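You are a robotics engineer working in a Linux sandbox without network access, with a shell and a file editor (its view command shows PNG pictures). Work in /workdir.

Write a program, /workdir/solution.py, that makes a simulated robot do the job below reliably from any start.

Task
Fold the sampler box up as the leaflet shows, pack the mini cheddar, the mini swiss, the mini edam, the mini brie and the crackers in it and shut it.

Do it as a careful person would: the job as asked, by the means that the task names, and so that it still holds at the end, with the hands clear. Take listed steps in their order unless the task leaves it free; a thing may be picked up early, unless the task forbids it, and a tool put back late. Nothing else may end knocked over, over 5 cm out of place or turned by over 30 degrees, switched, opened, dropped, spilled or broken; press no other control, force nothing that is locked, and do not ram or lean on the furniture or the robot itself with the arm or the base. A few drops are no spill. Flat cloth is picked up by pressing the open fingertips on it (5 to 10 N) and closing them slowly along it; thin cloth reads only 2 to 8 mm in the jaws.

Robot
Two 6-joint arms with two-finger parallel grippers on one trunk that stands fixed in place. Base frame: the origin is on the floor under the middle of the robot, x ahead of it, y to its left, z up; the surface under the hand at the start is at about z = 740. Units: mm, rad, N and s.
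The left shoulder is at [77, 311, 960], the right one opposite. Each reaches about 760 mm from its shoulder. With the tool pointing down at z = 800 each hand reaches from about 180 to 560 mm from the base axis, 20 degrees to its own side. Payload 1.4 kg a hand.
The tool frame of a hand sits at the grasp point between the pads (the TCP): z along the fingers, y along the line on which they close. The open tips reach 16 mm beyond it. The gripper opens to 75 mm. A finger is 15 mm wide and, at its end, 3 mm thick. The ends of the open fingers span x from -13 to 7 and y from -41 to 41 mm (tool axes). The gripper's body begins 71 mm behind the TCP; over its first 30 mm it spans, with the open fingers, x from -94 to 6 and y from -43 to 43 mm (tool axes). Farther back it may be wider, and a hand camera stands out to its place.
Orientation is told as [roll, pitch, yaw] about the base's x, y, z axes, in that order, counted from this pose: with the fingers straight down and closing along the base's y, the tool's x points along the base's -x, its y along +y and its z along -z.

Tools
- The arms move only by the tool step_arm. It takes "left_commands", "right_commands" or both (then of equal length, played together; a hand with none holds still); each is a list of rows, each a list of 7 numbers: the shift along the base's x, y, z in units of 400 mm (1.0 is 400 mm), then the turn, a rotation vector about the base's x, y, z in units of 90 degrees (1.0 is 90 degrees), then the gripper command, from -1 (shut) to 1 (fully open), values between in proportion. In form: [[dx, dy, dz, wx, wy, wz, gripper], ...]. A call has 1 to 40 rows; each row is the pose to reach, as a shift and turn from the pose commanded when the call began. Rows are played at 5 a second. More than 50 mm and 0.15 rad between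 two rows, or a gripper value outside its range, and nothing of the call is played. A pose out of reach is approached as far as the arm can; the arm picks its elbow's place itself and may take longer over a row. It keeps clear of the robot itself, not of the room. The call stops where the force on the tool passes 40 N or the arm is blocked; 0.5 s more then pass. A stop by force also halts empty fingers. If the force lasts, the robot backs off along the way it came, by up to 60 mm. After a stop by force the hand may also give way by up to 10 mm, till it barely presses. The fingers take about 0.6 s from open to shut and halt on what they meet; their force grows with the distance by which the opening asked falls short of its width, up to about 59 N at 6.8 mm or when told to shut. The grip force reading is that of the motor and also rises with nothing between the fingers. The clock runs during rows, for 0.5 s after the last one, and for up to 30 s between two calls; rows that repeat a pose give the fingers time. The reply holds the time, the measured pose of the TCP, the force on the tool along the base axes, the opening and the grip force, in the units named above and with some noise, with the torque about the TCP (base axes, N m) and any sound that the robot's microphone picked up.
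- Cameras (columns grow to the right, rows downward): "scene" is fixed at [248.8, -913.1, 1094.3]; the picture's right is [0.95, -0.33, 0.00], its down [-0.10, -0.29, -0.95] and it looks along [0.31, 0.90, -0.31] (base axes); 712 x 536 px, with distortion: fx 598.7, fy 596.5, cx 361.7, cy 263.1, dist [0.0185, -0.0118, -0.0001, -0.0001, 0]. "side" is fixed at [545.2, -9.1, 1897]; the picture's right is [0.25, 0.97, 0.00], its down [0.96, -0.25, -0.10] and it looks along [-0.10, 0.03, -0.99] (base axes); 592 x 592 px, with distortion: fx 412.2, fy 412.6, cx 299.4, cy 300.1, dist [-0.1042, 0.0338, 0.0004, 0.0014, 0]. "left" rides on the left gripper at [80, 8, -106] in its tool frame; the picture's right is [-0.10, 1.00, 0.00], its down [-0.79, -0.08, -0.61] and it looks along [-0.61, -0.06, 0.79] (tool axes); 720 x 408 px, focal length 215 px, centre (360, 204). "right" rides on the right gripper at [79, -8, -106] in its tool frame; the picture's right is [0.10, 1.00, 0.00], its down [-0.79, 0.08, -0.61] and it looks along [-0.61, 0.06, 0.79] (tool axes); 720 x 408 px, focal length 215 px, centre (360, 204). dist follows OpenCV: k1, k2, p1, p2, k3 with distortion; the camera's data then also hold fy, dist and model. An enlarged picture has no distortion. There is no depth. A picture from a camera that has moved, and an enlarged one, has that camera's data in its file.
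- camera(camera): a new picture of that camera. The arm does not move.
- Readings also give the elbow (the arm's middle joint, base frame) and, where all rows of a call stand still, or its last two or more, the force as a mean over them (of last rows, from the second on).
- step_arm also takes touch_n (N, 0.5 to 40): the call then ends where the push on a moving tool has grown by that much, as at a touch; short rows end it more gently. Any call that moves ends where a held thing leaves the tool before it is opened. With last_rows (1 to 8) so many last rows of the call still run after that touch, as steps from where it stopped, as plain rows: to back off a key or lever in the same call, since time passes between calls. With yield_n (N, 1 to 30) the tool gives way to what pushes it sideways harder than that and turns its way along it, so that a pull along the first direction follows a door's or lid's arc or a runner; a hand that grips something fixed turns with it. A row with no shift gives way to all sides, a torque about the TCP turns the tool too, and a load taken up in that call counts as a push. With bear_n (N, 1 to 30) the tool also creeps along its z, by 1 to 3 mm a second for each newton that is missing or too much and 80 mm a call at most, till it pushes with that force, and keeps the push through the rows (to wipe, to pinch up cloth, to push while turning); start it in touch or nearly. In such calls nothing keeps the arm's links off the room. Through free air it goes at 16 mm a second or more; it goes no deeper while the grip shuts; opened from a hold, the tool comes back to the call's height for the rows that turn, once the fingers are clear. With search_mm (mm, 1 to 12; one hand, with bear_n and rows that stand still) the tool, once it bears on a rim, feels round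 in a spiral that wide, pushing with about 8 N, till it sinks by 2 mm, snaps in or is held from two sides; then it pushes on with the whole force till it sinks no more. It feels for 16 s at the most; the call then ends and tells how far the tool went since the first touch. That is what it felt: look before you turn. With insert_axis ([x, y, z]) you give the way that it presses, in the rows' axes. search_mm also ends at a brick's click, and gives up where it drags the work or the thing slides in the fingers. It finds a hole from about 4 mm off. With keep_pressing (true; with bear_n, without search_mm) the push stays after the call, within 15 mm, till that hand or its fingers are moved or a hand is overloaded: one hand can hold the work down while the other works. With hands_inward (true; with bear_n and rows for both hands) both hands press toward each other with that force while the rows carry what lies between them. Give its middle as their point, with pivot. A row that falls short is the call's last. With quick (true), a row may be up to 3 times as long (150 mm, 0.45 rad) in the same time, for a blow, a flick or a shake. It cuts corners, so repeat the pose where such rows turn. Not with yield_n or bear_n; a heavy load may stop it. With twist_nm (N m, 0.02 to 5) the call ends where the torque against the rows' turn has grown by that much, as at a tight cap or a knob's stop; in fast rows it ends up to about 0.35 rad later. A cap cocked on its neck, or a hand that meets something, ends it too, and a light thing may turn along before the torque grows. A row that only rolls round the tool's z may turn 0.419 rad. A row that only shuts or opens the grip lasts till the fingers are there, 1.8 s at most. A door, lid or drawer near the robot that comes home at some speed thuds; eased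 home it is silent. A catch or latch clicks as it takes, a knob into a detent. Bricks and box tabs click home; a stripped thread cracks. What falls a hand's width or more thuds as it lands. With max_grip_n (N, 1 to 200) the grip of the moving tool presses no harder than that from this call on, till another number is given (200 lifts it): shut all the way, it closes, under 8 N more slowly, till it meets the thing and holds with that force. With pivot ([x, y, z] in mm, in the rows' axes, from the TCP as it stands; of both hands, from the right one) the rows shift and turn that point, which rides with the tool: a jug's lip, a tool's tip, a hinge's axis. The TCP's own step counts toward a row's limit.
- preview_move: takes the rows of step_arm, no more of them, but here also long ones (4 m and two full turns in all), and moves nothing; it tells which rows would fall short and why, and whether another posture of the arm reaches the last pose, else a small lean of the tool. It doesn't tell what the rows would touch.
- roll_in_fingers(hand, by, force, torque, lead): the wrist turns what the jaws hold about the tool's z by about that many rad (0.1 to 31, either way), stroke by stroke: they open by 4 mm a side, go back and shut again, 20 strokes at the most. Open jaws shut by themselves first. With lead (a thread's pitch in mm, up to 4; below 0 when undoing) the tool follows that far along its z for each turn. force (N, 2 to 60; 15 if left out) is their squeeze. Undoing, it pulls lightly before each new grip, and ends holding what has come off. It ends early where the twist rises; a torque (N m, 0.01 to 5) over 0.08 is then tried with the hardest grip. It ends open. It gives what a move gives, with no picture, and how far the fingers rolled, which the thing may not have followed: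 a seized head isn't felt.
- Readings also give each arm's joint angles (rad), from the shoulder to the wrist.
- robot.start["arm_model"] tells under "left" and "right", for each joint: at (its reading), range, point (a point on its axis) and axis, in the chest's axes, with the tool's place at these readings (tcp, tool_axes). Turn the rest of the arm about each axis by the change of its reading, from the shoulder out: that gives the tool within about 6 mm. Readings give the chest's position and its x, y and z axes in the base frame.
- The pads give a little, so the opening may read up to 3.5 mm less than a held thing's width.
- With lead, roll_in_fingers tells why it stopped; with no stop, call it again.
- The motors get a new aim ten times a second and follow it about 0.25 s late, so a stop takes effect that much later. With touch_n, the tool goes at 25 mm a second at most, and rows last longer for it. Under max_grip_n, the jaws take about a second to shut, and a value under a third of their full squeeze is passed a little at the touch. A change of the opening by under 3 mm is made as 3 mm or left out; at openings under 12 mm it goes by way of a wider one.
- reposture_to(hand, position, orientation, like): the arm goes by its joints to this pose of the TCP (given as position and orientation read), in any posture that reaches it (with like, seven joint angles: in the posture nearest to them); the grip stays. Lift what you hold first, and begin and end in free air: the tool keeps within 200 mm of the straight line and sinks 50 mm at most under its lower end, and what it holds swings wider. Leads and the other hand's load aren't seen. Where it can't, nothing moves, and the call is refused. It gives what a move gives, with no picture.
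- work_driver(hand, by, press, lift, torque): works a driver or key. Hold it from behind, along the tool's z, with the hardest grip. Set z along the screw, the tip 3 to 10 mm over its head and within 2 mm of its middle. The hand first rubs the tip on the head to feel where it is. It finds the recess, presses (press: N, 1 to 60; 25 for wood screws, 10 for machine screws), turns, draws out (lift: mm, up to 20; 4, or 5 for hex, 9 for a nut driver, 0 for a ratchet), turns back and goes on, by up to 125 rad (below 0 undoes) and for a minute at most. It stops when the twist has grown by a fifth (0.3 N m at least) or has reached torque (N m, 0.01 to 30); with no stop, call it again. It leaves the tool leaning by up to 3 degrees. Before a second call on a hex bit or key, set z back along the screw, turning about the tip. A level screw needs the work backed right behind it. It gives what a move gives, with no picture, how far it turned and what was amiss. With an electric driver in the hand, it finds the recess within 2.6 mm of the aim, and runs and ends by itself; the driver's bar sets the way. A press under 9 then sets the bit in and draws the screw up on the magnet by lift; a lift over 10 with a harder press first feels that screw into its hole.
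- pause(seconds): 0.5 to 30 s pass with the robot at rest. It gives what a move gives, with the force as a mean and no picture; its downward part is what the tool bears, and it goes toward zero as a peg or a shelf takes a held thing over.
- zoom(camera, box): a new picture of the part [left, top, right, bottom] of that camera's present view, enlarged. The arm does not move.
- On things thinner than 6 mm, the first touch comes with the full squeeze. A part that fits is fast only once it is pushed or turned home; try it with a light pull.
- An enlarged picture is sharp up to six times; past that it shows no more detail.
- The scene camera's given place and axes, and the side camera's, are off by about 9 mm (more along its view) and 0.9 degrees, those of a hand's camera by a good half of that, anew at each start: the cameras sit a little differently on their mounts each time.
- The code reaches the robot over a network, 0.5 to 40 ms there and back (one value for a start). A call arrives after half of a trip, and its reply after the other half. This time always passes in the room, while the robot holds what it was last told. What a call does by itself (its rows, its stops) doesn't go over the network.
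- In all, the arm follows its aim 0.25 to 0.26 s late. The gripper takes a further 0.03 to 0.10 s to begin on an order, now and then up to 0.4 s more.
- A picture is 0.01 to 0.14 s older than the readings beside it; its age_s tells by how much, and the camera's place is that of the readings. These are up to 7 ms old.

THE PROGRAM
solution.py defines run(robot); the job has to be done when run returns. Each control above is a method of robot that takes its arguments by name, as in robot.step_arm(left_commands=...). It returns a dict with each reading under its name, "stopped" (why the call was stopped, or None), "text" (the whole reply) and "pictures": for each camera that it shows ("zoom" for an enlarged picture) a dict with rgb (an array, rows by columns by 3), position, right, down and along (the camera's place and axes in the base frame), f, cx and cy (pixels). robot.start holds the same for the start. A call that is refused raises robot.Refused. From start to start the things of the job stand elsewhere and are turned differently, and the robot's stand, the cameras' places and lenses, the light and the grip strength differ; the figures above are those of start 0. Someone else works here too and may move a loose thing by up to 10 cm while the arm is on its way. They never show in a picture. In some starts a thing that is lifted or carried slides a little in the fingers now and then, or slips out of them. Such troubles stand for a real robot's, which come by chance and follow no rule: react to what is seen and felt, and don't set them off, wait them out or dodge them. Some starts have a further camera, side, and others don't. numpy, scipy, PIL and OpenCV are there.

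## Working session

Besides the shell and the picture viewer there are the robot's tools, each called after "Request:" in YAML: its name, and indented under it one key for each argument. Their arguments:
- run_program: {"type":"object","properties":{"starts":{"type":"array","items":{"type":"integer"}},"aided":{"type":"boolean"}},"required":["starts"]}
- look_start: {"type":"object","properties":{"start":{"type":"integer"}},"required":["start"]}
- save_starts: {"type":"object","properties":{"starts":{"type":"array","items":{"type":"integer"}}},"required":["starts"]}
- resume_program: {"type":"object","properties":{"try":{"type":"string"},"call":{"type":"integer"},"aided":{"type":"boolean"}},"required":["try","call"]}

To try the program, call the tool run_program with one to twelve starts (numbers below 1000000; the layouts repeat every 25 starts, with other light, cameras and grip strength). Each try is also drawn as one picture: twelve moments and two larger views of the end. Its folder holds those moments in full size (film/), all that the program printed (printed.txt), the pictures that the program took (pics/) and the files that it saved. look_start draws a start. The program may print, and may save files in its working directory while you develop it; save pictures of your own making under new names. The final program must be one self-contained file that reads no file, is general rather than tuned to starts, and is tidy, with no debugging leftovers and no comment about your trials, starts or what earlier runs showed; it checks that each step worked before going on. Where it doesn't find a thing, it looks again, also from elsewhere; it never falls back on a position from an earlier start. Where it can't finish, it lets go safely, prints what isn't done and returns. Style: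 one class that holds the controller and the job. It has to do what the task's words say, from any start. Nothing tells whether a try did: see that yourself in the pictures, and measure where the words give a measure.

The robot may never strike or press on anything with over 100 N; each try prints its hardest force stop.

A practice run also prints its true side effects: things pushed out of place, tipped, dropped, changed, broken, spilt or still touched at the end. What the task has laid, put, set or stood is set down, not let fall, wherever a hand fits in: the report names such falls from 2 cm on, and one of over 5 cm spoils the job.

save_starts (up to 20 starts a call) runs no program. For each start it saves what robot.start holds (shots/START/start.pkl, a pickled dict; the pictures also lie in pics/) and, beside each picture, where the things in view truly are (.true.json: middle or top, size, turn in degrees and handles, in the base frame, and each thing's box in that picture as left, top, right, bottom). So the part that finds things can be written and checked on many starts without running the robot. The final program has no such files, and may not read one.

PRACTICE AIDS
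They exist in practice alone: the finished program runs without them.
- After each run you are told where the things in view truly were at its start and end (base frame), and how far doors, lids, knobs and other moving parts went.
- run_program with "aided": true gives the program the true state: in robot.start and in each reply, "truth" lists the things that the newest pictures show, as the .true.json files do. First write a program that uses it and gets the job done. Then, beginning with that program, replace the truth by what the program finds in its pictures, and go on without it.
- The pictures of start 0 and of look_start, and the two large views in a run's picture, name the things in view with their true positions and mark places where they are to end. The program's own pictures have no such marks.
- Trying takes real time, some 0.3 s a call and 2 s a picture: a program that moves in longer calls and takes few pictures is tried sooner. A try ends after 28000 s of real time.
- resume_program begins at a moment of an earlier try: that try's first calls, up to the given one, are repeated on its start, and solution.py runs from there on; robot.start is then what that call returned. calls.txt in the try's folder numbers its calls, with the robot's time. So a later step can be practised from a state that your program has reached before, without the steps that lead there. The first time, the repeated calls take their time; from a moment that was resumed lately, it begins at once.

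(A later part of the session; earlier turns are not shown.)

```bash
cd /workdir; cat dev/core.py
```

```text
from types import SimpleNamespace

import cv2
import numpy as np
from scipy.optimize import least_squares
from scipy.spatial.transform import Rotation

HANDS = ("left", "right")
OTHER = {"left": "right", "right": "left"}
TABLE = 740.0
CARD = 3.0
UP = np.array([0.0, 0.0, 1.0])
DOWN = np.diag([-1.0, 1.0, -1.0])
JOINTS = [0, 1, 3, 4, 5, 6]
rad = np.radians

# Joint servos: gain (N m / rad), dead band of friction, its growth with load, flex and play.
GAIN = np.array([80.0, 80.0, 80.0, 10.0, 10.0, 10.0])
BAND = rad([0.38, 0.52, 0.95, 0.78, 0.72, 0.80])
BAND_PER_NM = rad([0.0, 0.10, 0.0, 0.4, 0.6, 0.0])
FLEX_PER_NM = rad([0.06, 0.05, 0.07, 0.6, 0.5, 0.5])
PLAY = rad([0.18, 0.07, 0.03, 0.08, 0.12, 0.11])
HURRY = np.array([0, 0, 0, 0.6, 0.6, 0.6])
STAND_LEAN = rad(-0.8)


def mirrored(poly, sx, sy=1):
    points = [(sx * x, sy * y) for x, y in poly]
    return points if sx * sy > 0 else points[::-1]


def symmetric(half):
    return half + mirrored(half, -1)


def blank_panels():
    """The flat blank: name -> (parent, point on the crease, crease axis, outline).

    The origin is the middle of the floor; x runs across the blank and y toward the lid."""
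    side = [(96.5, -98.2), (149.8, -98.2), (149.8, 98.2), (96.5, 98.2)]
    ear = [(99.7, 98.2), (147.7, 98.2), (147.7, 138.6), (137.5, 158.2), (99.7, 158.2)]
    wing = [(91.8, 161.2), (100.5, 162.8), (109.5, 168.3), (118.8, 178.5), (127.5, 191.5),
            (136.8, 210), (136.8, 322.5), (91.8, 341.2)]
    inner = [(35.3, -212.6), (39, -215.7), (68, -215.7), (71.7, -212.6), (90.5, -212.6), (93.7, -161.3)]
    panels = {
        "base": (None, (0, 0), (0, 0), symmetric([(96.5, -101.6), (96.5, 101.5)])),
        "front": ("base", (0, -101.6), (-1, 0), symmetric([(98, -154.7), (98, -101.6)])),
        "top": ("front", (0, -154.7), (-1, 0), symmetric([(93.7, -161.3), (94, -154.7)])),
        "inner": ("top", (0, -161.3), (-1, 0), symmetric(inner)),
        "back": ("base", (0, 101.5), (1, 0), symmetric([(96.5, 101.5), (96.5, 154.4)])),
        "lid": ("back", (0, 154.4), (1, 0), symmetric([(92.5, 154.4), (92.5, 347.5)])),
        "flap": ("lid", (0, 347.5), (1, 0), symmetric([(87.3, 347.5), (75.2, 392)])),
    }
    for s, tag in ((1, "+"), (-1, "-")):
        panels["side" + tag] = ("base", (96.5 * s, 0), (0, -s), mirrored(side, s))
        panels["fear" + tag] = ("side" + tag, (0, -98.2), (-1, 0), mirrored(ear, s, -1))
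        panels["bear" + tag] = ("side" + tag, (0, 98.2), (1, 0), mirrored(ear, s))
        panels["wing" + tag] = ("lid", (91.8 * s, 0), (0, -s), mirrored(wing, s))
    return {name: SimpleNamespace(parent=parent, point=np.array([*point, 0.0]), axis=np.array([*axis, 0.0]),
                                  outline=np.array(outline, np.float32))
            for name, (parent, point, axis, outline) in panels.items()}


PANELS = blank_panels()
CREASES = list(PANELS)[1:]


def unit(v):
    v = np.asarray(v, float)
    return v / np.maximum(np.linalg.norm(v, axis=-1, keepdims=True), 1e-12)


def turn(v):
    return Rotation.from_rotvec(v).as_matrix()


def turn_of(R):
    return Rotation.from_matrix(R).as_rotvec()


def running_turns(R):
    """Rotation vectors of a smooth sequence of rotations, without a jump at half a turn."""
    turns = turn_of(R)
    for i in range(1, len(turns)):
        if np.linalg.norm(turns[i] - turns[i - 1]) > np.pi:
            turns[i] -= 2 * np.pi * unit(turns[i])
    return turns


def apply(R, v):
    return (R @ np.asarray(v, float)[..., None])[..., 0]


def nearest_rotation(M):
    u, _, vt = np.linalg.svd(M)
    return u @ vt


def angle_about(axis, a, b):
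    return np.arctan2(np.sum(axis * np.cross(a, b), -1),
                      np.sum(a * b, -1) - np.sum(a * axis, -1) * np.sum(b * axis, -1))


def axes_from(z, x):
    z = unit(z)
    x = unit(x - z * np.sum(x * z, -1, keepdims=True))
    return np.stack([x, np.cross(z, x), z], -1)


def arm_from(model, chest):
    points = np.array(model["point"])[JOINTS] + chest
    axes = unit(np.array(model["axis"])[JOINTS])
    tcp, tool = np.array(model["tcp"]) + chest, nearest_rotation(np.array(model["tool_axes"]).T)
    wrist = points[4] + axes[4] * ((points[5] - points[4]) @ axes[4])
    return SimpleNamespace(at=np.array(model["at"])[JOINTS], range=np.array(model["range"])[JOINTS], points=points,
                           axes=axes, tcp=tcp, tool=tool, wrist=wrist, offset=np.zeros(6), stand=(np.eye(3), np.zeros(3)))


def forward(arm, q):
    """Tool place and axes, joint points and joint axes for joint angles of shape (..., 6)."""
    q = np.asarray(q, float)
    R, t = np.broadcast_to(arm.stand[0], q.shape[:-1] + (3, 3)), np.broadcast_to(arm.stand[1], q.shape[:-1] + (3,))
    steps = turn(((q - arm.at)[..., None] * arm.axes).reshape(-1, 3)).reshape(q.shape + (3, 3))
    points, axes = [], []
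    for i in range(6):
        points.append(R @ arm.points[i] + t)
        axes.append(R @ arm.axes[i])
        R = R @ steps[..., i, :, :]
        t = points[-1] - R @ arm.points[i]
    return R @ arm.tcp + t, R @ arm.tool, np.stack(points, -2), np.stack(axes, -2)


def inverse(arm, p, R):
    """Elbow-up joint angles for poses (n, 3), (n, 3, 3), and how far (rad) each stays inside the limits."""
    p, R = (p - arm.stand[1]) @ arm.stand[0], arm.stand[0].T @ R
    normal, foot = arm.axes[1], arm.points[0]
    radial = np.cross(normal, UP)
    wrist = p + R @ (arm.tool.T @ (arm.wrist - arm.tcp))
    swing = angle_about(UP, radial, wrist - foot)
    back = turn(-swing[:, None] * UP)
    wrist, rest = apply(back, wrist - foot) + foot, back @ R @ arm.tool.T
    tilt_axis = unit(np.cross(normal, rest @ arm.axes[5])) * np.sign(np.cross(normal, arm.axes[5]) @ arm.axes[4])
    pitch = angle_about(normal, arm.axes[4], tilt_axis)
    rest = turn(-pitch[:, None] * normal) @ rest
    tilt = angle_about(arm.axes[4], arm.axes[5], rest @ arm.axes[5])
    rest = turn(-tilt[:, None] * arm.axes[4]) @ rest
    roll = angle_about(arm.axes[5], arm.tool[:, 0], rest @ arm.tool[:, 0])

    def flat(v):
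        return v @ radial - 1j * v[..., 2]

    upper, fore = flat(arm.points[2] - arm.points[1]), flat(arm.points[3] - arm.points[2])
    goal = flat(wrist - arm.points[1]) - flat(arm.wrist - arm.points[3]) * np.exp(1j * pitch)
    cosine = (abs(goal) ** 2 - abs(upper) ** 2 - abs(fore) ** 2) / (2 * abs(upper) * abs(fore))
    bend = np.arccos(np.clip(cosine, -1, 1))
    elbow = bend - np.angle(fore / upper)
    shoulder = np.angle(goal / (upper + fore * np.exp(1j * elbow)))
    change = np.stack([swing * arm.axes[0][2], shoulder, elbow, pitch - shoulder - elbow, tilt, roll], -1)
    middle = arm.range.mean(1)
    q = (arm.at + change - middle + np.pi) % (2 * np.pi) - np.pi + middle
    room = np.minimum(q - arm.range[:, 0], arm.range[:, 1] - q).min(-1)
    return q, np.minimum(room, np.where(cosine < 1, bend - 0.2, 0.8 - cosine))


def gravity_torque(arm, q):
    p, R, points, axes = forward(arm, q)
    masses = ((1, (points[..., 1, :] + points[..., 2, :]) / 2, 1.47),
              (2, (points[..., 2, :] + points[..., 3, :]) / 2, 0.98),
              (3, (points[..., 3, :] + points[..., 4, :]) / 2, 0.47),
              (4, points[..., 5, :], 0.40), (5, p + R @ np.array([-35.0, 0, -90]), 0.70))
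    lever = np.cross(UP, axes)
    return sum(-9.81e-3 * kg * np.sum(lever * (centre[..., None, :] - points), -1) * (np.arange(6) <= link)
               for link, centre, kg in masses)


def push_offsets(arm, q, pushes):
    """How far the joint commands must lead for the tool to give a force (N) and a torque about the TCP (N mm)."""
    p, _, points, axes = forward(arm, q)
    torques = np.cross(p[..., None, :] - points, pushes[..., None, :3]) + pushes[..., None, 3:]
    return np.sum(axes * torques, -1) / 1000 * (1 / GAIN + FLEX_PER_NM)


HAND_BALLS = np.array([[-45, 0, -166, 35], [-45, 0, -125, 35], [80, 0, -110, 18]]
                      + [[x, y, -80, 30] for x in (-70, -18) for y in (-20, 20)]
                      + [[-5, y, z, 22] for y in (-20, 20) for z in (0, -40)], float)


def arm_balls(arm, q):
    """Balls (..., n, 3) with radii that cover the arm and half the room that it keeps from the other one."""
    p, R, points, axes = forward(arm, q)
    normal, wrist = axes[..., 1, :], points[..., 4, :]
    shoulder, elbow, fore = (points[..., i, :] - normal * np.sum((points[..., i, :] - wrist) * normal, -1, keepdims=True)
                             for i in (1, 2, 3))
    crook = elbow + 30 * np.cross(unit(fore - elbow), normal)
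    links = ([(shoulder + u * (elbow - shoulder), 56) for u in (0.5, 0.7, 0.85)] + [(elbow, 68), (fore, 54), (wrist, 48)]
             + [(crook + u * (fore - crook), 45) for u in np.arange(0.15, 0.95, 0.15)] + [((fore + wrist) / 2, 48)])
    hand = p[..., None, :] + HAND_BALLS[:, :3] @ np.swapaxes(R, -1, -2)
    return np.concatenate([np.stack([c for c, _ in links], -2), hand], -2), np.r_[[r for _, r in links], HAND_BALLS[:, 3]]


def apart(a, b):
    """Free room between two sets of balls."""
    return (np.linalg.norm(a[0][..., :, None, :] - b[0][..., None, :, :], axis=-1) - a[1][:, None] - b[1]).min((-1, -2))


def chest_room(balls):
    centres, radii = balls
    beyond = np.maximum([-200, -430, 800] - centres, centres - [174, 430, 895])
    return (np.linalg.norm(np.maximum(beyond, 0), axis=-1) + np.minimum(beyond.max(-1), 0) - radii)[..., 3:].min(-1)


def camera_of(picture):
    return nearest_rotation(np.array([picture[k] for k in ("right", "down", "along")]).T), np.array(picture["position"])


def project(picture, pose, points):
    d = (points - pose[1]) @ pose[0]
    x, y = d[..., 0] / np.maximum(d[..., 2], 1.0), d[..., 1] / np.maximum(d[..., 2], 1.0)
    if "dist" in picture:
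        k1, k2, p1, p2, k3 = picture["dist"]
        r = np.minimum(x * x + y * y, 1.5)
        gain = 1 + r * (k1 + r * (k2 + r * k3))
        x, y = x * gain + 2 * p1 * x * y + p2 * (r + 2 * x * x), y * gain + p1 * (r + 2 * y * y) + 2 * p2 * x * y
    return np.stack([picture["cx"] + picture["f"] * x, picture["cy"] + picture.get("fy", picture["f"]) * y], -1)


def in_view(picture, pose, points, border=3):
    uv = project(picture, pose, points)
    height, width = picture["rgb"].shape[:2]
    return (((points - pose[1]) @ pose[0][:, 2] > 30) & (uv > border).all(-1)
            & (uv[..., 0] < width - border) & (uv[..., 1] < height - border))


def sample(image, uv):
    uv = uv.astype(np.float32) - np.float32(0.5)
    return cv2.remap(image, uv[..., 0], uv[..., 1], cv2.INTER_LINEAR, borderMode=cv2.BORDER_REPLICATE)


def colour_masks(picture):
    """Pixels that have the colour of card, and pixels that have the colour of the table."""
    smooth = cv2.GaussianBlur(picture["rgb"].astype(np.float32), (0, 0), 1.0)
    red, green, blue = np.moveaxis(smooth, 2, 0)
    total = red + green + blue + 10
    card = ((red - green) / total > 0.03) & ((green - blue) / total > 0.015) & (total > 110) & (blue / total > 0.17)
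    return card.astype(np.float32), ((green - red) / total > 0.05).astype(np.float32) * (green > blue)


def box_frame(place):
    return turn(UP * place[2]), np.array([place[0], place[1], TABLE])


def flat_outline(step=5.0):
    points, directions = [], []
    for panel in PANELS.values():
        for a, b in zip(panel.outline, np.roll(panel.outline, -1, 0)):
            along, count = unit(b - a), int(np.linalg.norm(b - a) // step)
            for i in range(count):
                p = a + (b - a) * (i + 0.5) / count
                outside = (float(p[0] + 6 * along[1]), float(p[1] - 6 * along[0]))
                if all(cv2.pointPolygonTest(q.outline, outside, False) < 0 for q in PANELS.values()):
                    points.append([*p, CARD])
                    directions.append([*along, 0])
    return np.array(points), np.array(directions)


FLAT_POINTS, FLAT_DIRECTIONS = flat_outline()


def locate_blank(views, near=None, cell=5.0):
    """Coarse place (x, y, yaw) of the flat blank from (picture, pose) pairs, with the share that matches."""
    xs, ys = np.arange(-150, 1100, cell), np.arange(-800, 800, cell)
    ground = np.stack(np.broadcast_arrays(xs[:, None], ys[None], TABLE + CARD), -1)
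    votes = np.zeros(ground.shape[:2], np.float32)
    for picture, pose in views:
        card, table = colour_masks(picture)
        votes += sample(card - table, project(picture, pose, ground)) * in_view(picture, pose, ground)
    votes = np.clip(votes, -1, 1)
    half, best = int(430 / cell), (-np.inf, None)
    padded = cv2.copyMakeBorder(votes, half, half, half, half, cv2.BORDER_CONSTANT, value=0)
    for yaw in rad(np.arange(0, 360, 2.0)) if near is None else near[2] + rad(np.arange(-12, 13, 2.0)):
        shape = np.zeros((2 * half + 1,) * 2, np.uint8)
        for panel in PANELS.values():
            corners = (panel.outline @ turn(UP * yaw)[:2, :2].T / cell + half)[:, ::-1]
            cv2.fillPoly(shape, [np.round(corners * 16).astype(np.int32)], 1, shift=4)
        kernel = 2.0 * shape - cv2.dilate(shape, np.ones((13, 13), np.uint8))
        score = cv2.matchTemplate(padded, kernel.astype(np.float32), cv2.TM_CCORR) / np.abs(kernel).sum()
        i, j = np.unravel_index(score.argmax(), score.shape)
        best = max(best, (score[i, j], (xs[i], ys[j], yaw)), key=lambda b: b[0])
    return np.array(best[1]), best[0]


def fit_camera_to_blank(picture, pose, place, reach=45):
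    """Camera pose from the flat blank's outline, with its information matrix; None if too little of it shows."""
    frame, origin = box_frame(place)
    points, directions = origin + FLAT_POINTS @ frame.T, FLAT_DIRECTIONS @ frame.T
    red = picture["rgb"][..., 0].astype(np.float32)
    card, table = colour_masks(picture)
    card = cv2.GaussianBlur(card, (0, 0), 1.0)
    R, t = pose
    for span in [s for s in (45, 35, 25, 16, 10, 6, 3, 2, 2) if s <= reach]:
        uv = project(picture, (R, t), points)
        normal = unit(project(picture, (R, t), points + directions / 2) - uv)[:, ::-1] * [-1, 1]
        step = 0.5 if span > 4 else 0.25
        offsets, k = np.arange(-span - 2, span + 2.01, step), int(0.75 / step)
        lines = uv[:, None] + normal[:, None] * offsets[:, None]
        profile = sample(card * 120 if span > 4 else red, lines)
        drop = np.pad(profile[:, :-2 * k] - profile[:, 2 * k:], ((0, 0), (k, k)))
        score = drop * sample(table, lines + 6 * normal[:, None]) * (sample(card, lines - 3 * normal[:, None]) > 0.5)
        found, strength = peaks(score * np.exp(-0.5 * (offsets / span) ** 2), drop, offsets)
        good = (strength > 8) & in_view(picture, (R, t), points)
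        if good.sum() < 40:
            return None
        targets, sigma = (uv + normal * found[:, None])[good], max(0.3, span / 5)

        def misfit(x):
            seen = project(picture, (turn(x[3:]) @ R, t + x[:3]), points[good])
            return np.sum((seen - targets) * normal[good], 1)

        for _ in range(4):
            r, J = linearise(misfit, [0.1] * 3 + [1e-4] * 3)
            weight = 1 / (sigma ** 2 + r ** 2)
            information = J.T @ (J * weight[:, None])
            x = -np.linalg.solve(information + np.diag([1 / 25] * 3 + [1e3] * 3), J.T @ (weight * r))
            R, t = turn(x[3:]) @ R, t + x[:3]
    return SimpleNamespace(R=R, t=t, information=information, count=good.sum()) if np.median(abs(r)) < 0.5 else None


def peaks(score, value, offsets):
    """For each row, the offset with the best score, refined on value, and that score."""
    rows, j = np.arange(len(score)), np.clip(score.argmax(1), 1, len(offsets) - 2)
    before, here, after = value[rows, j - 1], value[rows, j], value[rows, j + 1]
    shift = 0.5 * (before - after) / np.minimum(before - 2 * here + after, -1e-6)
    return offsets[j] + (offsets[1] - offsets[0]) * np.clip(shift, -1, 1), score[rows, j]


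def linearise(function, steps):
    value = function(np.zeros(len(steps)))
    return value, np.array([(function(e * h) - value) / h for e, h in zip(np.eye(len(steps)), steps)]).T


class Rig:
    def __init__(self, robot):
        self.robot = robot
        self.reply = robot.start
        chest = np.array(robot.start["chest position"])
        self.nominal, self.arms = ({h: arm_from(robot.start["arm_model"][h], chest) for h in HANDS} for _ in range(2))
        self.command = {h: self.read_joints(h) for h in HANDS}
        self.opening = {h: robot.start[h + "_finger_gap"] for h in HANDS}
        self.pushes, self.trim, self.leads = ({h: np.zeros(6) for h in HANDS} for _ in range(3))
        self.bands = dict.fromkeys(HANDS, BAND)
        self.mounts, self.fixed = {}, {}
        for name, picture in robot.start["pictures"].items():
            R, t = camera_of(picture)
            if name in HANDS:
                p, tool = self.read_pose(name)
                self.mounts[name] = (tool.T @ R, tool.T @ (t - p))
            else:
                self.fixed[name] = (R, t)
        self.place = None
        self.angles = dict.fromkeys(CREASES, 0.0)

    # ---- readings

    def read_pose(self, h):
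        return (np.array(self.reply[h + "_position"]),
                Rotation.from_euler("xyz", self.reply[h + "_orientation"]).as_matrix() @ DOWN)

    def read_joints(self, h):
        """The read joint angles, refined by the read tool pose."""
        (p, R), q = self.read_pose(h), np.array(self.reply[h + "_joint angles"])[JOINTS]
        here, axes_here, points, axes = forward(self.nominal[h], q)
        J = np.vstack([np.cross(axes, here - points).T, 130 * axes.T])
        return q + np.linalg.solve(J.T @ J + 150 ** 2 * np.eye(6), J.T @ np.r_[p - here, 130 * turn_of(R @ axes_here.T)])

    def give(self, h, q, lag):
        """What flex and play add to the read joint angles when the command leads them by lag."""
        load = GAIN * (lag - np.clip(lag, -1.5 * BAND, 1.5 * BAND))
        return FLEX_PER_NM * (gravity_torque(self.arms[h], q) - load) - PLAY * np.tanh(2 * lag / BAND)

    def joints(self, h):
        q = self.read_joints(h)
        return q + self.arms[h].offset + self.give(h, q, self.command[h] - q)

    def pose(self, h):
        return forward(self.arms[h], self.joints(h))[:2]

    def gap(self, h):
        return self.reply[h + "_finger_gap"]

    def force(self, h):
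        return np.array(self.reply.get(h + "_mean force", self.reply[h + "_contact_force"]))

    # ---- motion

    def call(self, name, **arguments):
        reply = getattr(self.robot, name)(**arguments)
        if "left_position" in reply:
            self.reply = reply
        return reply

    def commands_for(self, h, path, pushes=None):
        """Joint commands that lead the true joints along path against friction, pushing with pushes (N)."""
        arm = self.arms[h]
        torque = gravity_torque(arm, path)
        bands = self.bands[h] + BAND_PER_NM * np.abs(torque)
        extra = np.zeros_like(path) if pushes is None else push_offsets(arm, path, pushes)
        here = self.joints(h)
        lead, commands = self.leads[h], []
        for q, weight, band, push in zip(path, torque, bands, extra):
            moving = np.abs(q - here) > rad(0.08)
            lead = np.where(moving, np.sign(q - here), 0.7 * lead)
            here = np.where(moving, q, here)
            commands.append(q - arm.offset - FLEX_PER_NM * weight + lead * (band + PLAY) + push + self.trim[h])
        self.leads[h], commands = lead, np.array(commands)
        commands[:-1] += HURRY * np.diff(path, axis=0)
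        return np.clip(commands, arm.range[:, 0] + 0.01, arm.range[:, 1] - 0.01)

    def learn(self, h, before, most=7.0, unloaded=False):
        """Take from the last move what the joints need beyond their friction, up to a force of most (N)."""
        arm, q = self.arms[h], self.read_joints(h)
        band = self.bands[h] + BAND_PER_NM * np.abs(gravity_torque(arm, q))
        drive = self.command[h] - q - push_offsets(arm, q, self.pushes[h]) - self.trim[h]
        way = np.sign(self.leads[h]) * ((q - before) * self.leads[h] > rad(0.15))
        surplus = np.where(way != 0, drive - way * band, drive - np.clip(drive, -band, band))
        if unloaded:
            self.bands[h] = np.clip(self.bands[h] + 0.15 * way * surplus, 0.5 * BAND, 2 * BAND)
        p, _, points, axes = forward(arm, q)
        limit = most * np.linalg.norm(np.cross(axes, p - points), axis=1) / 1000 / GAIN + rad(0.5)
        self.trim[h] = np.clip(self.trim[h] + 0.75 * surplus, -limit, limit)

    def play(self, plans, hold=0, **options):
        """Play {hand: (joint commands, openings)} in step; rows that are too long are split."""
        count = max(len(q) for q, _ in plans.values())
        table = {}
        for h, (q, gaps) in plans.items():
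            rows = np.vstack([np.r_[self.command[h], self.opening[h]], np.c_[q, np.broadcast_to(gaps, len(q))]])
            table[h] = rows[np.minimum(np.arange(count + 1), len(q))]
        parts = np.ones(count)
        for h, rows in table.items():
            p, R = forward(self.arms[h], rows[:, :6])[:2]
            turns = np.linalg.norm(turn_of(R[1:] @ R[:-1].transpose(0, 2, 1)), axis=1)
            parts = np.maximum(parts, np.ceil(np.maximum(np.linalg.norm(np.diff(p, axis=0), axis=1) / 45, turns / 0.14)))
        times = np.concatenate([i + np.arange(1, n + 1) / n for i, n in enumerate(parts)] + [np.full(hold, count)])
        for first in range(0, len(times), 40):
            arguments = {}
            for h, rows in table.items():
                chunk = np.array([np.interp(times[first:first + 40], np.arange(count + 1), c) for c in rows.T]).T
                (p0, R0), (p, R) = (forward(self.nominal[h], q)[:2] for q in (self.command[h], chunk[:, :6]))
                arguments[h + "_commands"] = np.c_[(p - p0) / 400, running_turns(R @ R0.T) / (np.pi / 2),
                                                   np.clip(chunk[:, 6] / 37.5 - 1, -1, 1)].tolist()
                self.command[h], self.opening[h] = chunk[-1, :6], chunk[-1, 6]
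            stopped = self.call("step_arm", **arguments, **options)["stopped"]
            if stopped:
                print("stopped:", stopped)
                for h in plans:
                    self.command[h] = self.read_joints(h)
                return False
        return True

    def joint_line(self, h, start, goal, step=32.0):
        p, R = forward(self.arms[h], np.linspace(start, goal, 9))[:2]
        span = max(np.linalg.norm(np.diff(p, axis=0), axis=1).max() / step,
                   np.linalg.norm(turn_of(R[1:] @ R[:-1].transpose(0, 2, 1)), axis=1).max() / 0.125)
        return np.linspace(start, goal, int(8 * span) + 2)[1:]

    def swing(self, goals, gaps=None, hold=1):
        """Move hands straight in joint space to true joint angles."""
        gaps = {**self.opening, **(gaps or {})}
        return self.play({h: (self.commands_for(h, self.joint_line(h, self.joints(h), q)), gaps[h])
                          for h, q in goals.items()}, hold)

    def solve(self, h, p, R):
        q, room = inverse(self.arms[h], np.array([p], float), np.array([R]))
        return q[0] if room[0] > 0 else None

    # ---- pictures

    def camera_pose(self, name):
        if name not in HANDS:
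            return self.fixed[name]
        (p, tool), (R, t) = self.pose(name), self.mounts[name]
        return tool @ R, p + tool @ t

    def look(self, name):
        return self.call("camera", camera=name)["pictures"][name], self.camera_pose(name)

    def look_close(self, name, points, margin=12):
        """An enlarged picture that frames the points."""
        whole, pose = self.robot.start["pictures"][name], self.camera_pose(name)
        size = np.array(whole["rgb"].shape[1::-1], float)
        uv = project(whole, pose, np.asarray(points))
        low, high = np.clip(uv.min(0) - margin, 0, size), np.clip(uv.max(0) + margin, 0, size)
        half = size * np.clip(((high - low) / size).max(), 1 / 6, 1) / 2
        centre = np.clip((low + high) / 2, half, size - half)
        box = [int(v) for v in np.r_[centre - half, centre + half]]
        return self.call("zoom", camera=name, box=box)["pictures"]["zoom"], pose

    # ---- calibration

    def park(self, h):
        foot = self.arms[h].points[0]
        outward = unit([1.0, 0.8 * np.sign(foot[1]), 0.0])
        return self.solve(h, np.r_[(foot + 270 * outward)[:2], TABLE + 250], axes_from(-UP, -outward))

    def survey_postures(self, h, count=6):
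        """Varied postures from which the hand's camera sees much of the blank."""
        rng, n = np.random.default_rng(0), 3000
        frame, origin = box_frame(self.place)
        outline = origin + FLAT_POINTS[::6] @ frame.T
        side = np.sign(self.arms[h].points[0][1])
        p = np.c_[rng.uniform(260, 500, n), side * rng.uniform(-40, 260, n), TABLE + rng.uniform(70, 170, n)]
        R = turn(np.c_[rng.uniform(-0.5, 0.5, (n, 2)), np.zeros(n)]) @ turn(rng.uniform(-3, 3, (n, 1)) * UP) @ DOWN
        q, room = inverse(self.arms[h], p, R)
        mount, eye = self.mounts[h]
        local = (outline - (p + R @ eye)[:, None]) @ (R @ mount)
        x, y = local[..., 0] / local[..., 2], local[..., 1] / local[..., 2]
        seen = ((local[..., 2] > 0) & (abs(x) < 1.55) & (y > -0.85) & (y < np.where(abs(x) < 0.8, -0.05, 0.85))).mean(1)
        options = q[(room > 0.15) & ((p + R @ eye)[:, 2] > TABLE + 130) & (seen > 0.45)]
        chosen = [options.mean(0)]
        for _ in range(count):
            apart = np.linalg.norm((options[:, None] - np.array(chosen)) * [1.5, 1, 1, 1.3, 1.5, 0.6], axis=2).min(1)
            chosen.append(options[apart.argmax()])
        return sorted(chosen[1:], key=lambda q: q[5])

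    def survey(self):
        """Find the blank, and from it the joints' offsets and the cameras' true places."""
        self.swing({h: self.park(h) for h in HANDS}, dict.fromkeys(HANDS, 75.0))
        self.place, match = locate_blank([self.look(name) for name in self.fixed])
        sightings = []
        for h in HANDS:
            for q in self.survey_postures(h):
                self.swing({h: q}, hold=2)
                fit = self.sight_blank(*self.look(h))
                if fit:
                    read = self.read_joints(h)
                    sightings.append((h, read + self.give(h, read, self.command[h] - read), fit))
            self.swing({h: self.park(h)})
        rms = self.calibrate_arms(sightings)
        frame, origin = box_frame(self.place)
        for name in self.fixed:
            fit = self.sight_blank(*self.look_close(name, origin + FLAT_POINTS @ frame.T, margin=30))
            if fit:
                self.fixed[name] = (fit.R, fit.t)
        return match, len(sightings), rms

    def sight_blank(self, picture, pose):
        """Where the camera must be for the flat blank to lie at its supposed place."""
        seen, _ = locate_blank([(picture, pose)], near=self.place)
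        fit = fit_camera_to_blank(picture, pose, seen, reach=25)
        if fit:
            (frame, origin), (seen_frame, seen_origin) = box_frame(self.place), box_frame(seen)
            spin = frame @ seen_frame.T
            both = np.kron(np.eye(2), spin)
            fit.R, fit.t = spin @ fit.R, spin @ (fit.t - seen_origin) + origin
            fit.information = both @ fit.information @ both.T
        return fit

    def calibrate_arms(self, sightings):
        frame, origin = box_frame(self.place)
        scatter = np.diag([0.4 ** 2] * 3 + [rad(0.15) ** 2] * 3)
        roots = [np.linalg.cholesky(np.linalg.inv(scatter + 4 * np.linalg.inv(fit.information))).T
                 for _, _, fit in sightings]
        spread = np.r_[40, 40, rad(4), np.tile(np.r_[rad([0.7, 1.3, 1.0, 2, 1.5, 2.5]), 3, 3, 3, rad([0.35] * 3),
                                                     7, 3, 3, rad([0.2, 0.4])], 2)]

        def unpack(x, h):
            own, foot = x[3 + 17 * HANDS.index(h):][:17], self.arms[h].points[0]
            lean = turn([own[15], own[16] + STAND_LEAN, 0.0])
            self.arms[h].offset, self.arms[h].stand = own[:6], (lean, foot + own[12:15] - lean @ foot)
            return turn(own[9:12]) @ self.mounts[h][0], self.mounts[h][1] + own[6:9]

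        def misfit(scaled):
            x, out = scaled * spread, [scaled]
            spin, mounts = turn(UP * x[2]), {h: unpack(x, h) for h in HANDS}
            for (h, q, fit), root in zip(sightings, roots):
                p, tool = forward(self.arms[h], q + self.arms[h].offset)[:2]
                seen = spin @ (fit.t - origin) + origin + np.r_[x[:2], 0]
                out.append(root @ np.r_[p + tool @ mounts[h][1] - seen, turn_of(tool @ mounts[h][0] @ (spin @ fit.R).T)])
            return np.concatenate(out)

        result = least_squares(misfit, np.zeros(len(spread)), loss="soft_l1", f_scale=2.0)
        x = result.x * spread
        self.place = self.place + x[:3]
        self.mounts = {h: unpack(x, h) for h in HANDS}
        return np.sqrt(np.mean(result.fun[len(spread):] ** 2))
```

```bash
cd /workdir; cat dev/plan.py
```

```text
from itertools import product
from core import *

TIP = 15.0


def panel_frames(place, angles):
    """Axes and origin of each panel's mid-plane for crease angles in degrees."""
    frame, origin = box_frame(place)
    frames = {"base": (frame, origin + UP * CARD / 2)}
    for name in CREASES:
        panel = PANELS[name]
        (R, t), step = frames[panel.parent], turn(panel.axis * rad(angles[name]))
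        frames[name] = (R @ step, t + R @ (panel.point - step @ panel.point))
    return frames


def finger_balls():
    balls = []
    for z in (14, 8, 1, -8, -19, -32, -52):
        r, heel = 1.5 + 0.15 * (15 - z), np.interp(z, [-44, -35, -20, 0, 16], [-95, -62, -40, -20, -7])
        balls += [(x, r, z, r) for x in np.linspace(heel + r, 7 - r, int((7 - heel) / max(2 * r, 8)) + 1)]
    return np.array(balls)


FINGER_BALLS = finger_balls()
BODY_BALLS = np.array([[x, y, -78, 22] for x in (-75, -45, -15) for y in (-22, 22)]
                      + [[-45, 0, z, 32] for z in (-110, -145, -180)]
                      + [[15, 0, -122, 12], [45, 0, -122, 12], [87, 0, -117, 22]], float)
IS_TIP = np.r_[FINGER_BALLS[:, 2] > 0, FINGER_BALLS[:, 2] > 0, np.zeros(len(BODY_BALLS), bool)]


def hand_balls(p, R, gap):
    """Centres (..., n, 3) and radii of balls that fill the hand."""
    side = np.r_[np.ones(len(FINGER_BALLS)), -np.ones(len(FINGER_BALLS)), np.zeros(len(BODY_BALLS))]
    balls = np.vstack([FINGER_BALLS, FINGER_BALLS * [1, -1, 1, 1], BODY_BALLS])
    local = balls[:, :3] + (np.asarray(gap, float)[..., None] * side / 2)[..., None] * [0, 1, 0]
    return p[..., None, :] + local @ np.swapaxes(R, -1, -2), balls[:, 3]


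def block_room(block, centres, radii):
    """Free room between each ball and a block (axes, middle, half sizes)."""
    R, middle, half = block
    beyond = np.abs((centres - middle) @ R) - half
    return np.linalg.norm(np.maximum(beyond, 0), axis=-1) + np.minimum(beyond.max(-1), 0) - radii


def panel_block(name, frame):
    low, high = PANELS[name].outline.min(0), PANELS[name].outline.max(0)
    return frame[0], frame[1] + frame[0] @ np.r_[(low + high) / 2, 0], np.r_[(high - low) / 2, CARD / 2]


def key(point, axes, gap, push=(0, 0, 0), step=6.0, touch=(0, 0), angles=None, couple=0.0, opening=None):
    """A pose on a stroke: the spot touch (tool x, finger -1, 0 or 1) of the fingertips is at point and pushes."""
    offset = np.array([touch[0], touch[1] * gap / 2, TIP])
    lever = axes @ offset
    return SimpleNamespace(p=point - lever, R=axes, gap=gap, push=np.r_[push, np.cross(lever, push) + couple], step=step,
                           offset=offset, angles=angles or {}, opening=gap if opening is None else opening)


def hand_axes(closing, lean=0.0, pitch=0.0, flip=1, skew=0.0):
    """Tool axes with the finger flip on the side closing, the hand leaning to that side and pitched to its camera."""
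    closing = turn(UP * rad(skew)) @ unit(closing * [1, 1, 0])
    upright = np.stack([np.cross(flip * closing, -UP), flip * closing, -UP], -1)
    return turn(np.cross(UP, closing) * rad(lean)) @ upright @ turn([0, -rad(pitch), 0])


def low_corner(pitch):
    return float(np.interp(pitch, [-4, 4], [-5, 5.5]))


class Planner(Rig):
    blocks = ()
    table_edge = 255.0

    def frames(self, **angles):
        return panel_frames(self.place, {**self.angles, **angles})

    def spot(self, name, x, y, z=0.0, **angles):
        R, t = self.frames(**angles)[name]
        return t + R @ [x, y, z]

    def rate(self, h, strokes, touched=()):
        """Joint angles and the least margin (about 1 is enough) of strokes with equally many keys."""
        shape = (len(strokes), len(strokes[0]))
        p, R, gap, push = (np.array([[getattr(k, n) for k in keys] for keys in strokes]) for n in ("p", "R", "gap", "push"))
        q, room = inverse(self.arms[h], p.reshape(-1, 3), R.reshape(-1, 3, 3))
        q = q.reshape(*shape, 6)
        sent, limits = q + push_offsets(self.arms[h], q, push), self.arms[h].range
        room = np.minimum(room.reshape(shape), np.minimum(sent - limits[:, 0], limits[:, 1] - sent).min(-1) + 0.05)
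        margin = np.where(np.abs(np.diff(q, axis=1)).max((1, 2), initial=0) < 1, room.min(1) / 0.12, -1)
        live = np.flatnonzero(margin > 0)
        if len(live):
            margin[live] = np.minimum(margin[live], chest_room(arm_balls(self.arms[h], sent[live])).min(1) / 22)
            centres, radii = hand_balls(p[live], R[live], gap[live])
            room = (centres[..., 2] - radii - TABLE)[..., ~IS_TIP].min((1, 2))
            for block in self.blocks:
                room = np.minimum(room, block_room(block, centres, radii).min((1, 2)))
            for i, k in enumerate(strokes[0]):
                for name, frame in self.frames(**k.angles).items():
                    rooms = block_room(panel_block(name, frame), centres[:, i], radii)
                    room = np.minimum(room, rooms[:, ~IS_TIP].min(1) + 7 if name in touched else rooms.min(1))
            margin[live] = np.minimum(margin[live], room / 4)
        return q, sent, margin

    def options(self, h, family, choices, touched=(), keep=40):
        """The best strokes of a family over all combinations of choices ({name: {value: cost}})."""
        picks = [dict(zip(choices, values)) for values in product(*choices.values())]
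        strokes = [family(**pick) for pick in picks]
        costs = np.array([sum(choices[n][v] for n, v in pick.items()) for pick in picks])
        q, sent, margin = self.rate(h, strokes, touched)
        score = merit(margin) - costs
        return [SimpleNamespace(hand=h, keys=strokes[i], q=q[i], sent=sent[i], margin=margin[i], cost=costs[i], pick=picks[i])
                for i in np.argsort(-score)[:keep] if margin[i] > 0]

    def best_pair(self, movers, holders, cost=None):
        """The stroke and the other hand's hold that go best together, with their merit."""
        best = (-np.inf, None, None)
        if not movers or not holders:
            return best
        held = [arm_balls(self.arms[holders[0].hand], np.array([getattr(o, n)[-1] for o in holders])) for n in ("q", "sent")]
        for mover in movers:
            margin = np.minimum(mover.margin, [o.margin for o in holders])
            costs = mover.cost + np.array([o.cost + (cost(mover, o) if cost else 0) for o in holders])
            live = np.flatnonzero(merit(margin) - costs > best[0])
            if len(live):
                some = np.linspace(0, len(mover.q) - 1, 5).astype(int)
                for q, (centres, radii), spare in zip((mover.q, mover.sent), held, (0, 25)):
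                    room = apart(arm_balls(self.arms[mover.hand], q[some]), (centres[live, None], radii)).min(1)
                    margin[live] = np.minimum(margin[live], (room - spare) / 22)
                score = (merit(margin) - costs)[live]
                best = max(best, (score.max(), mover, holders[live[score.argmax()]]), key=lambda b: b[0])
        return best

    def path_for(self, h, keys):
        """Joint angles, pushes and openings that lead from the present pose through the keys."""
        (p, R), gap, push = self.pose(h), self.opening[h], self.pushes[h]
        rows = []
        for k in keys:
            start, goal, spin = p + R @ k.offset, k.p + k.R @ k.offset, turn_of(k.R @ R.T)
            count = max(1, np.linalg.norm(goal - start) / k.step, np.linalg.norm(spin) / 0.1, np.linalg.norm((k.push - push)[:3]) / 6)
            for u in np.arange(1, int(count + 0.7) + 1) / int(count + 0.7):
                axes = turn(spin * u) @ R
                rows.append((start + (goal - start) * u - axes @ k.offset, axes, gap + (k.opening - gap) * u, push + (k.push - push) * u))
            p, R, gap, push = k.p, k.R, k.opening, k.push
        p, R, gaps, pushes = map(np.array, zip(*rows))
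        return inverse(self.arms[h], p, R)[0], pushes, gaps

    def miss(self, h, k):
        p, R = self.pose(h)
        return p + R @ k.offset - k.p - k.R @ k.offset

    def follow(self, strokes, hold=0, every=0, unloaded=False, most=7.0, **options):
        """Lead hands through their keys; with every, correct the lead after each so many rows."""
        paths = {h: self.path_for(h, keys) for h, keys in strokes.items()}
        count = max(len(path[0]) for path in paths.values())
        for rows in np.array_split(np.arange(count), -(-count // every) if every else 1):
            plans, before = {}, {h: self.read_joints(h) for h in paths}
            for h, path in paths.items():
                q, pushes, gaps = (part[np.minimum(rows, len(part) - 1)] for part in path)
                plans[h], self.pushes[h] = (self.commands_for(h, q, pushes), gaps), pushes[-1]
            if not self.play(plans, hold * (rows[-1] == count - 1), **options):
                return False
            for h in paths if every else ():
                self.learn(h, before[h], most, unloaded)
        return True

    def settle(self, h, k, tolerance=1.0, tries=4, unloaded=True, most=7.0):
        """Take out what friction has left of the way to a key."""
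        for _ in range(tries):
            if np.linalg.norm(self.miss(h, k)) < tolerance:
                break
            self.follow({h: [k]}, 1, 8, unloaded, most)


    def transit_room(self, h, q, gap):
        """Free room of postures (..., 6) from the table, the box, other things, the chest and the other arm."""
        arm, other = self.arms[h], OTHER[h]
        links, (p, R) = arm_balls(arm, q), forward(arm, q)[:2]
        centres, radii = hand_balls(p, R, np.full(q.shape[:-1], gap))
        centres, radii = np.concatenate([centres, links[0][..., 3:13, :]], -2), np.r_[radii, links[1][3:13] - 12]
        room = np.minimum((centres[..., 2] - radii).min(-1) - TABLE - 10, chest_room(links) + 8)
        for posture, spare in ((self.joints(other), 0), (self.command[other] + self.arms[other].offset, 25)):
            room = np.minimum(room, apart(links, arm_balls(self.arms[other], posture)) - spare)
        for block in [*self.blocks, *(panel_block(n, f) for n, f in self.frames().items())]:
            room = np.minimum(room, block_room(block, centres, radii).min(-1))
        return room

    def travel(self, h, goal, gap=None, hold=0):
        """Swing to a posture through free air, by way of others where the straight way is too tight."""
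        gap, start = self.opening[h] if gap is None else gap, self.joints(h)
        rng, u = np.random.default_rng(0), np.linspace(0, 1, 12)[:, None]
        wide, limits = max(gap, self.opening[h]), self.arms[h].range
        ends = self.transit_room(h, np.array([start, goal]), wide)
        need = np.minimum(25, np.minimum(ends[0] - 3 + 60 * np.linspace(0, 2, 24), ends[1] - 3 + 60 * np.linspace(2, 0, 24)))
        best = (-np.inf, None)
        for spread in (0, 0.15, 0.3, 0.5, 0.8):
            count = 40 if spread else 1
            mix, drift = rng.uniform(0.2, 0.8, (count, 1)), rng.normal(0, spread, (count, 6)) + spread * np.array([0, -0.8, 0.5, 0, 0, 0])
            vias = np.clip(start + mix * (goal - start) + drift, limits[:, 0] + 0.1, limits[:, 1] - 0.1)
            ways = np.concatenate([start + u * (vias[:, None] - start), vias[:, None] + u * (goal - vias[:, None])], 1)
            score = np.minimum((self.transit_room(h, ways, wide) - need).min(1), 0) - np.linalg.norm(drift, axis=1)
            best = max(best, (score.max(), vias[score.argmax()]), key=lambda b: b[0])
            if best[0] > -2.5:
                break
        if best[0] < -6:
            print("tight way", h, round(best[0]))
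        path = np.vstack([self.joint_line(h, start, best[1]), self.joint_line(h, best[1], goal)])
        self.pushes[h], self.trim[h] = np.zeros(6), np.zeros(6)
        arrived = self.play({h: (self.commands_for(h, path), gap)}, hold)
        if hold:
            self.learn(h, self.read_joints(h) - (goal - best[1]), unloaded=True)
        return arrived


def merit(margin):
    return 4 * np.minimum(margin, 1) + 0.5 * np.clip(margin - 1, 0, 1.5)
```

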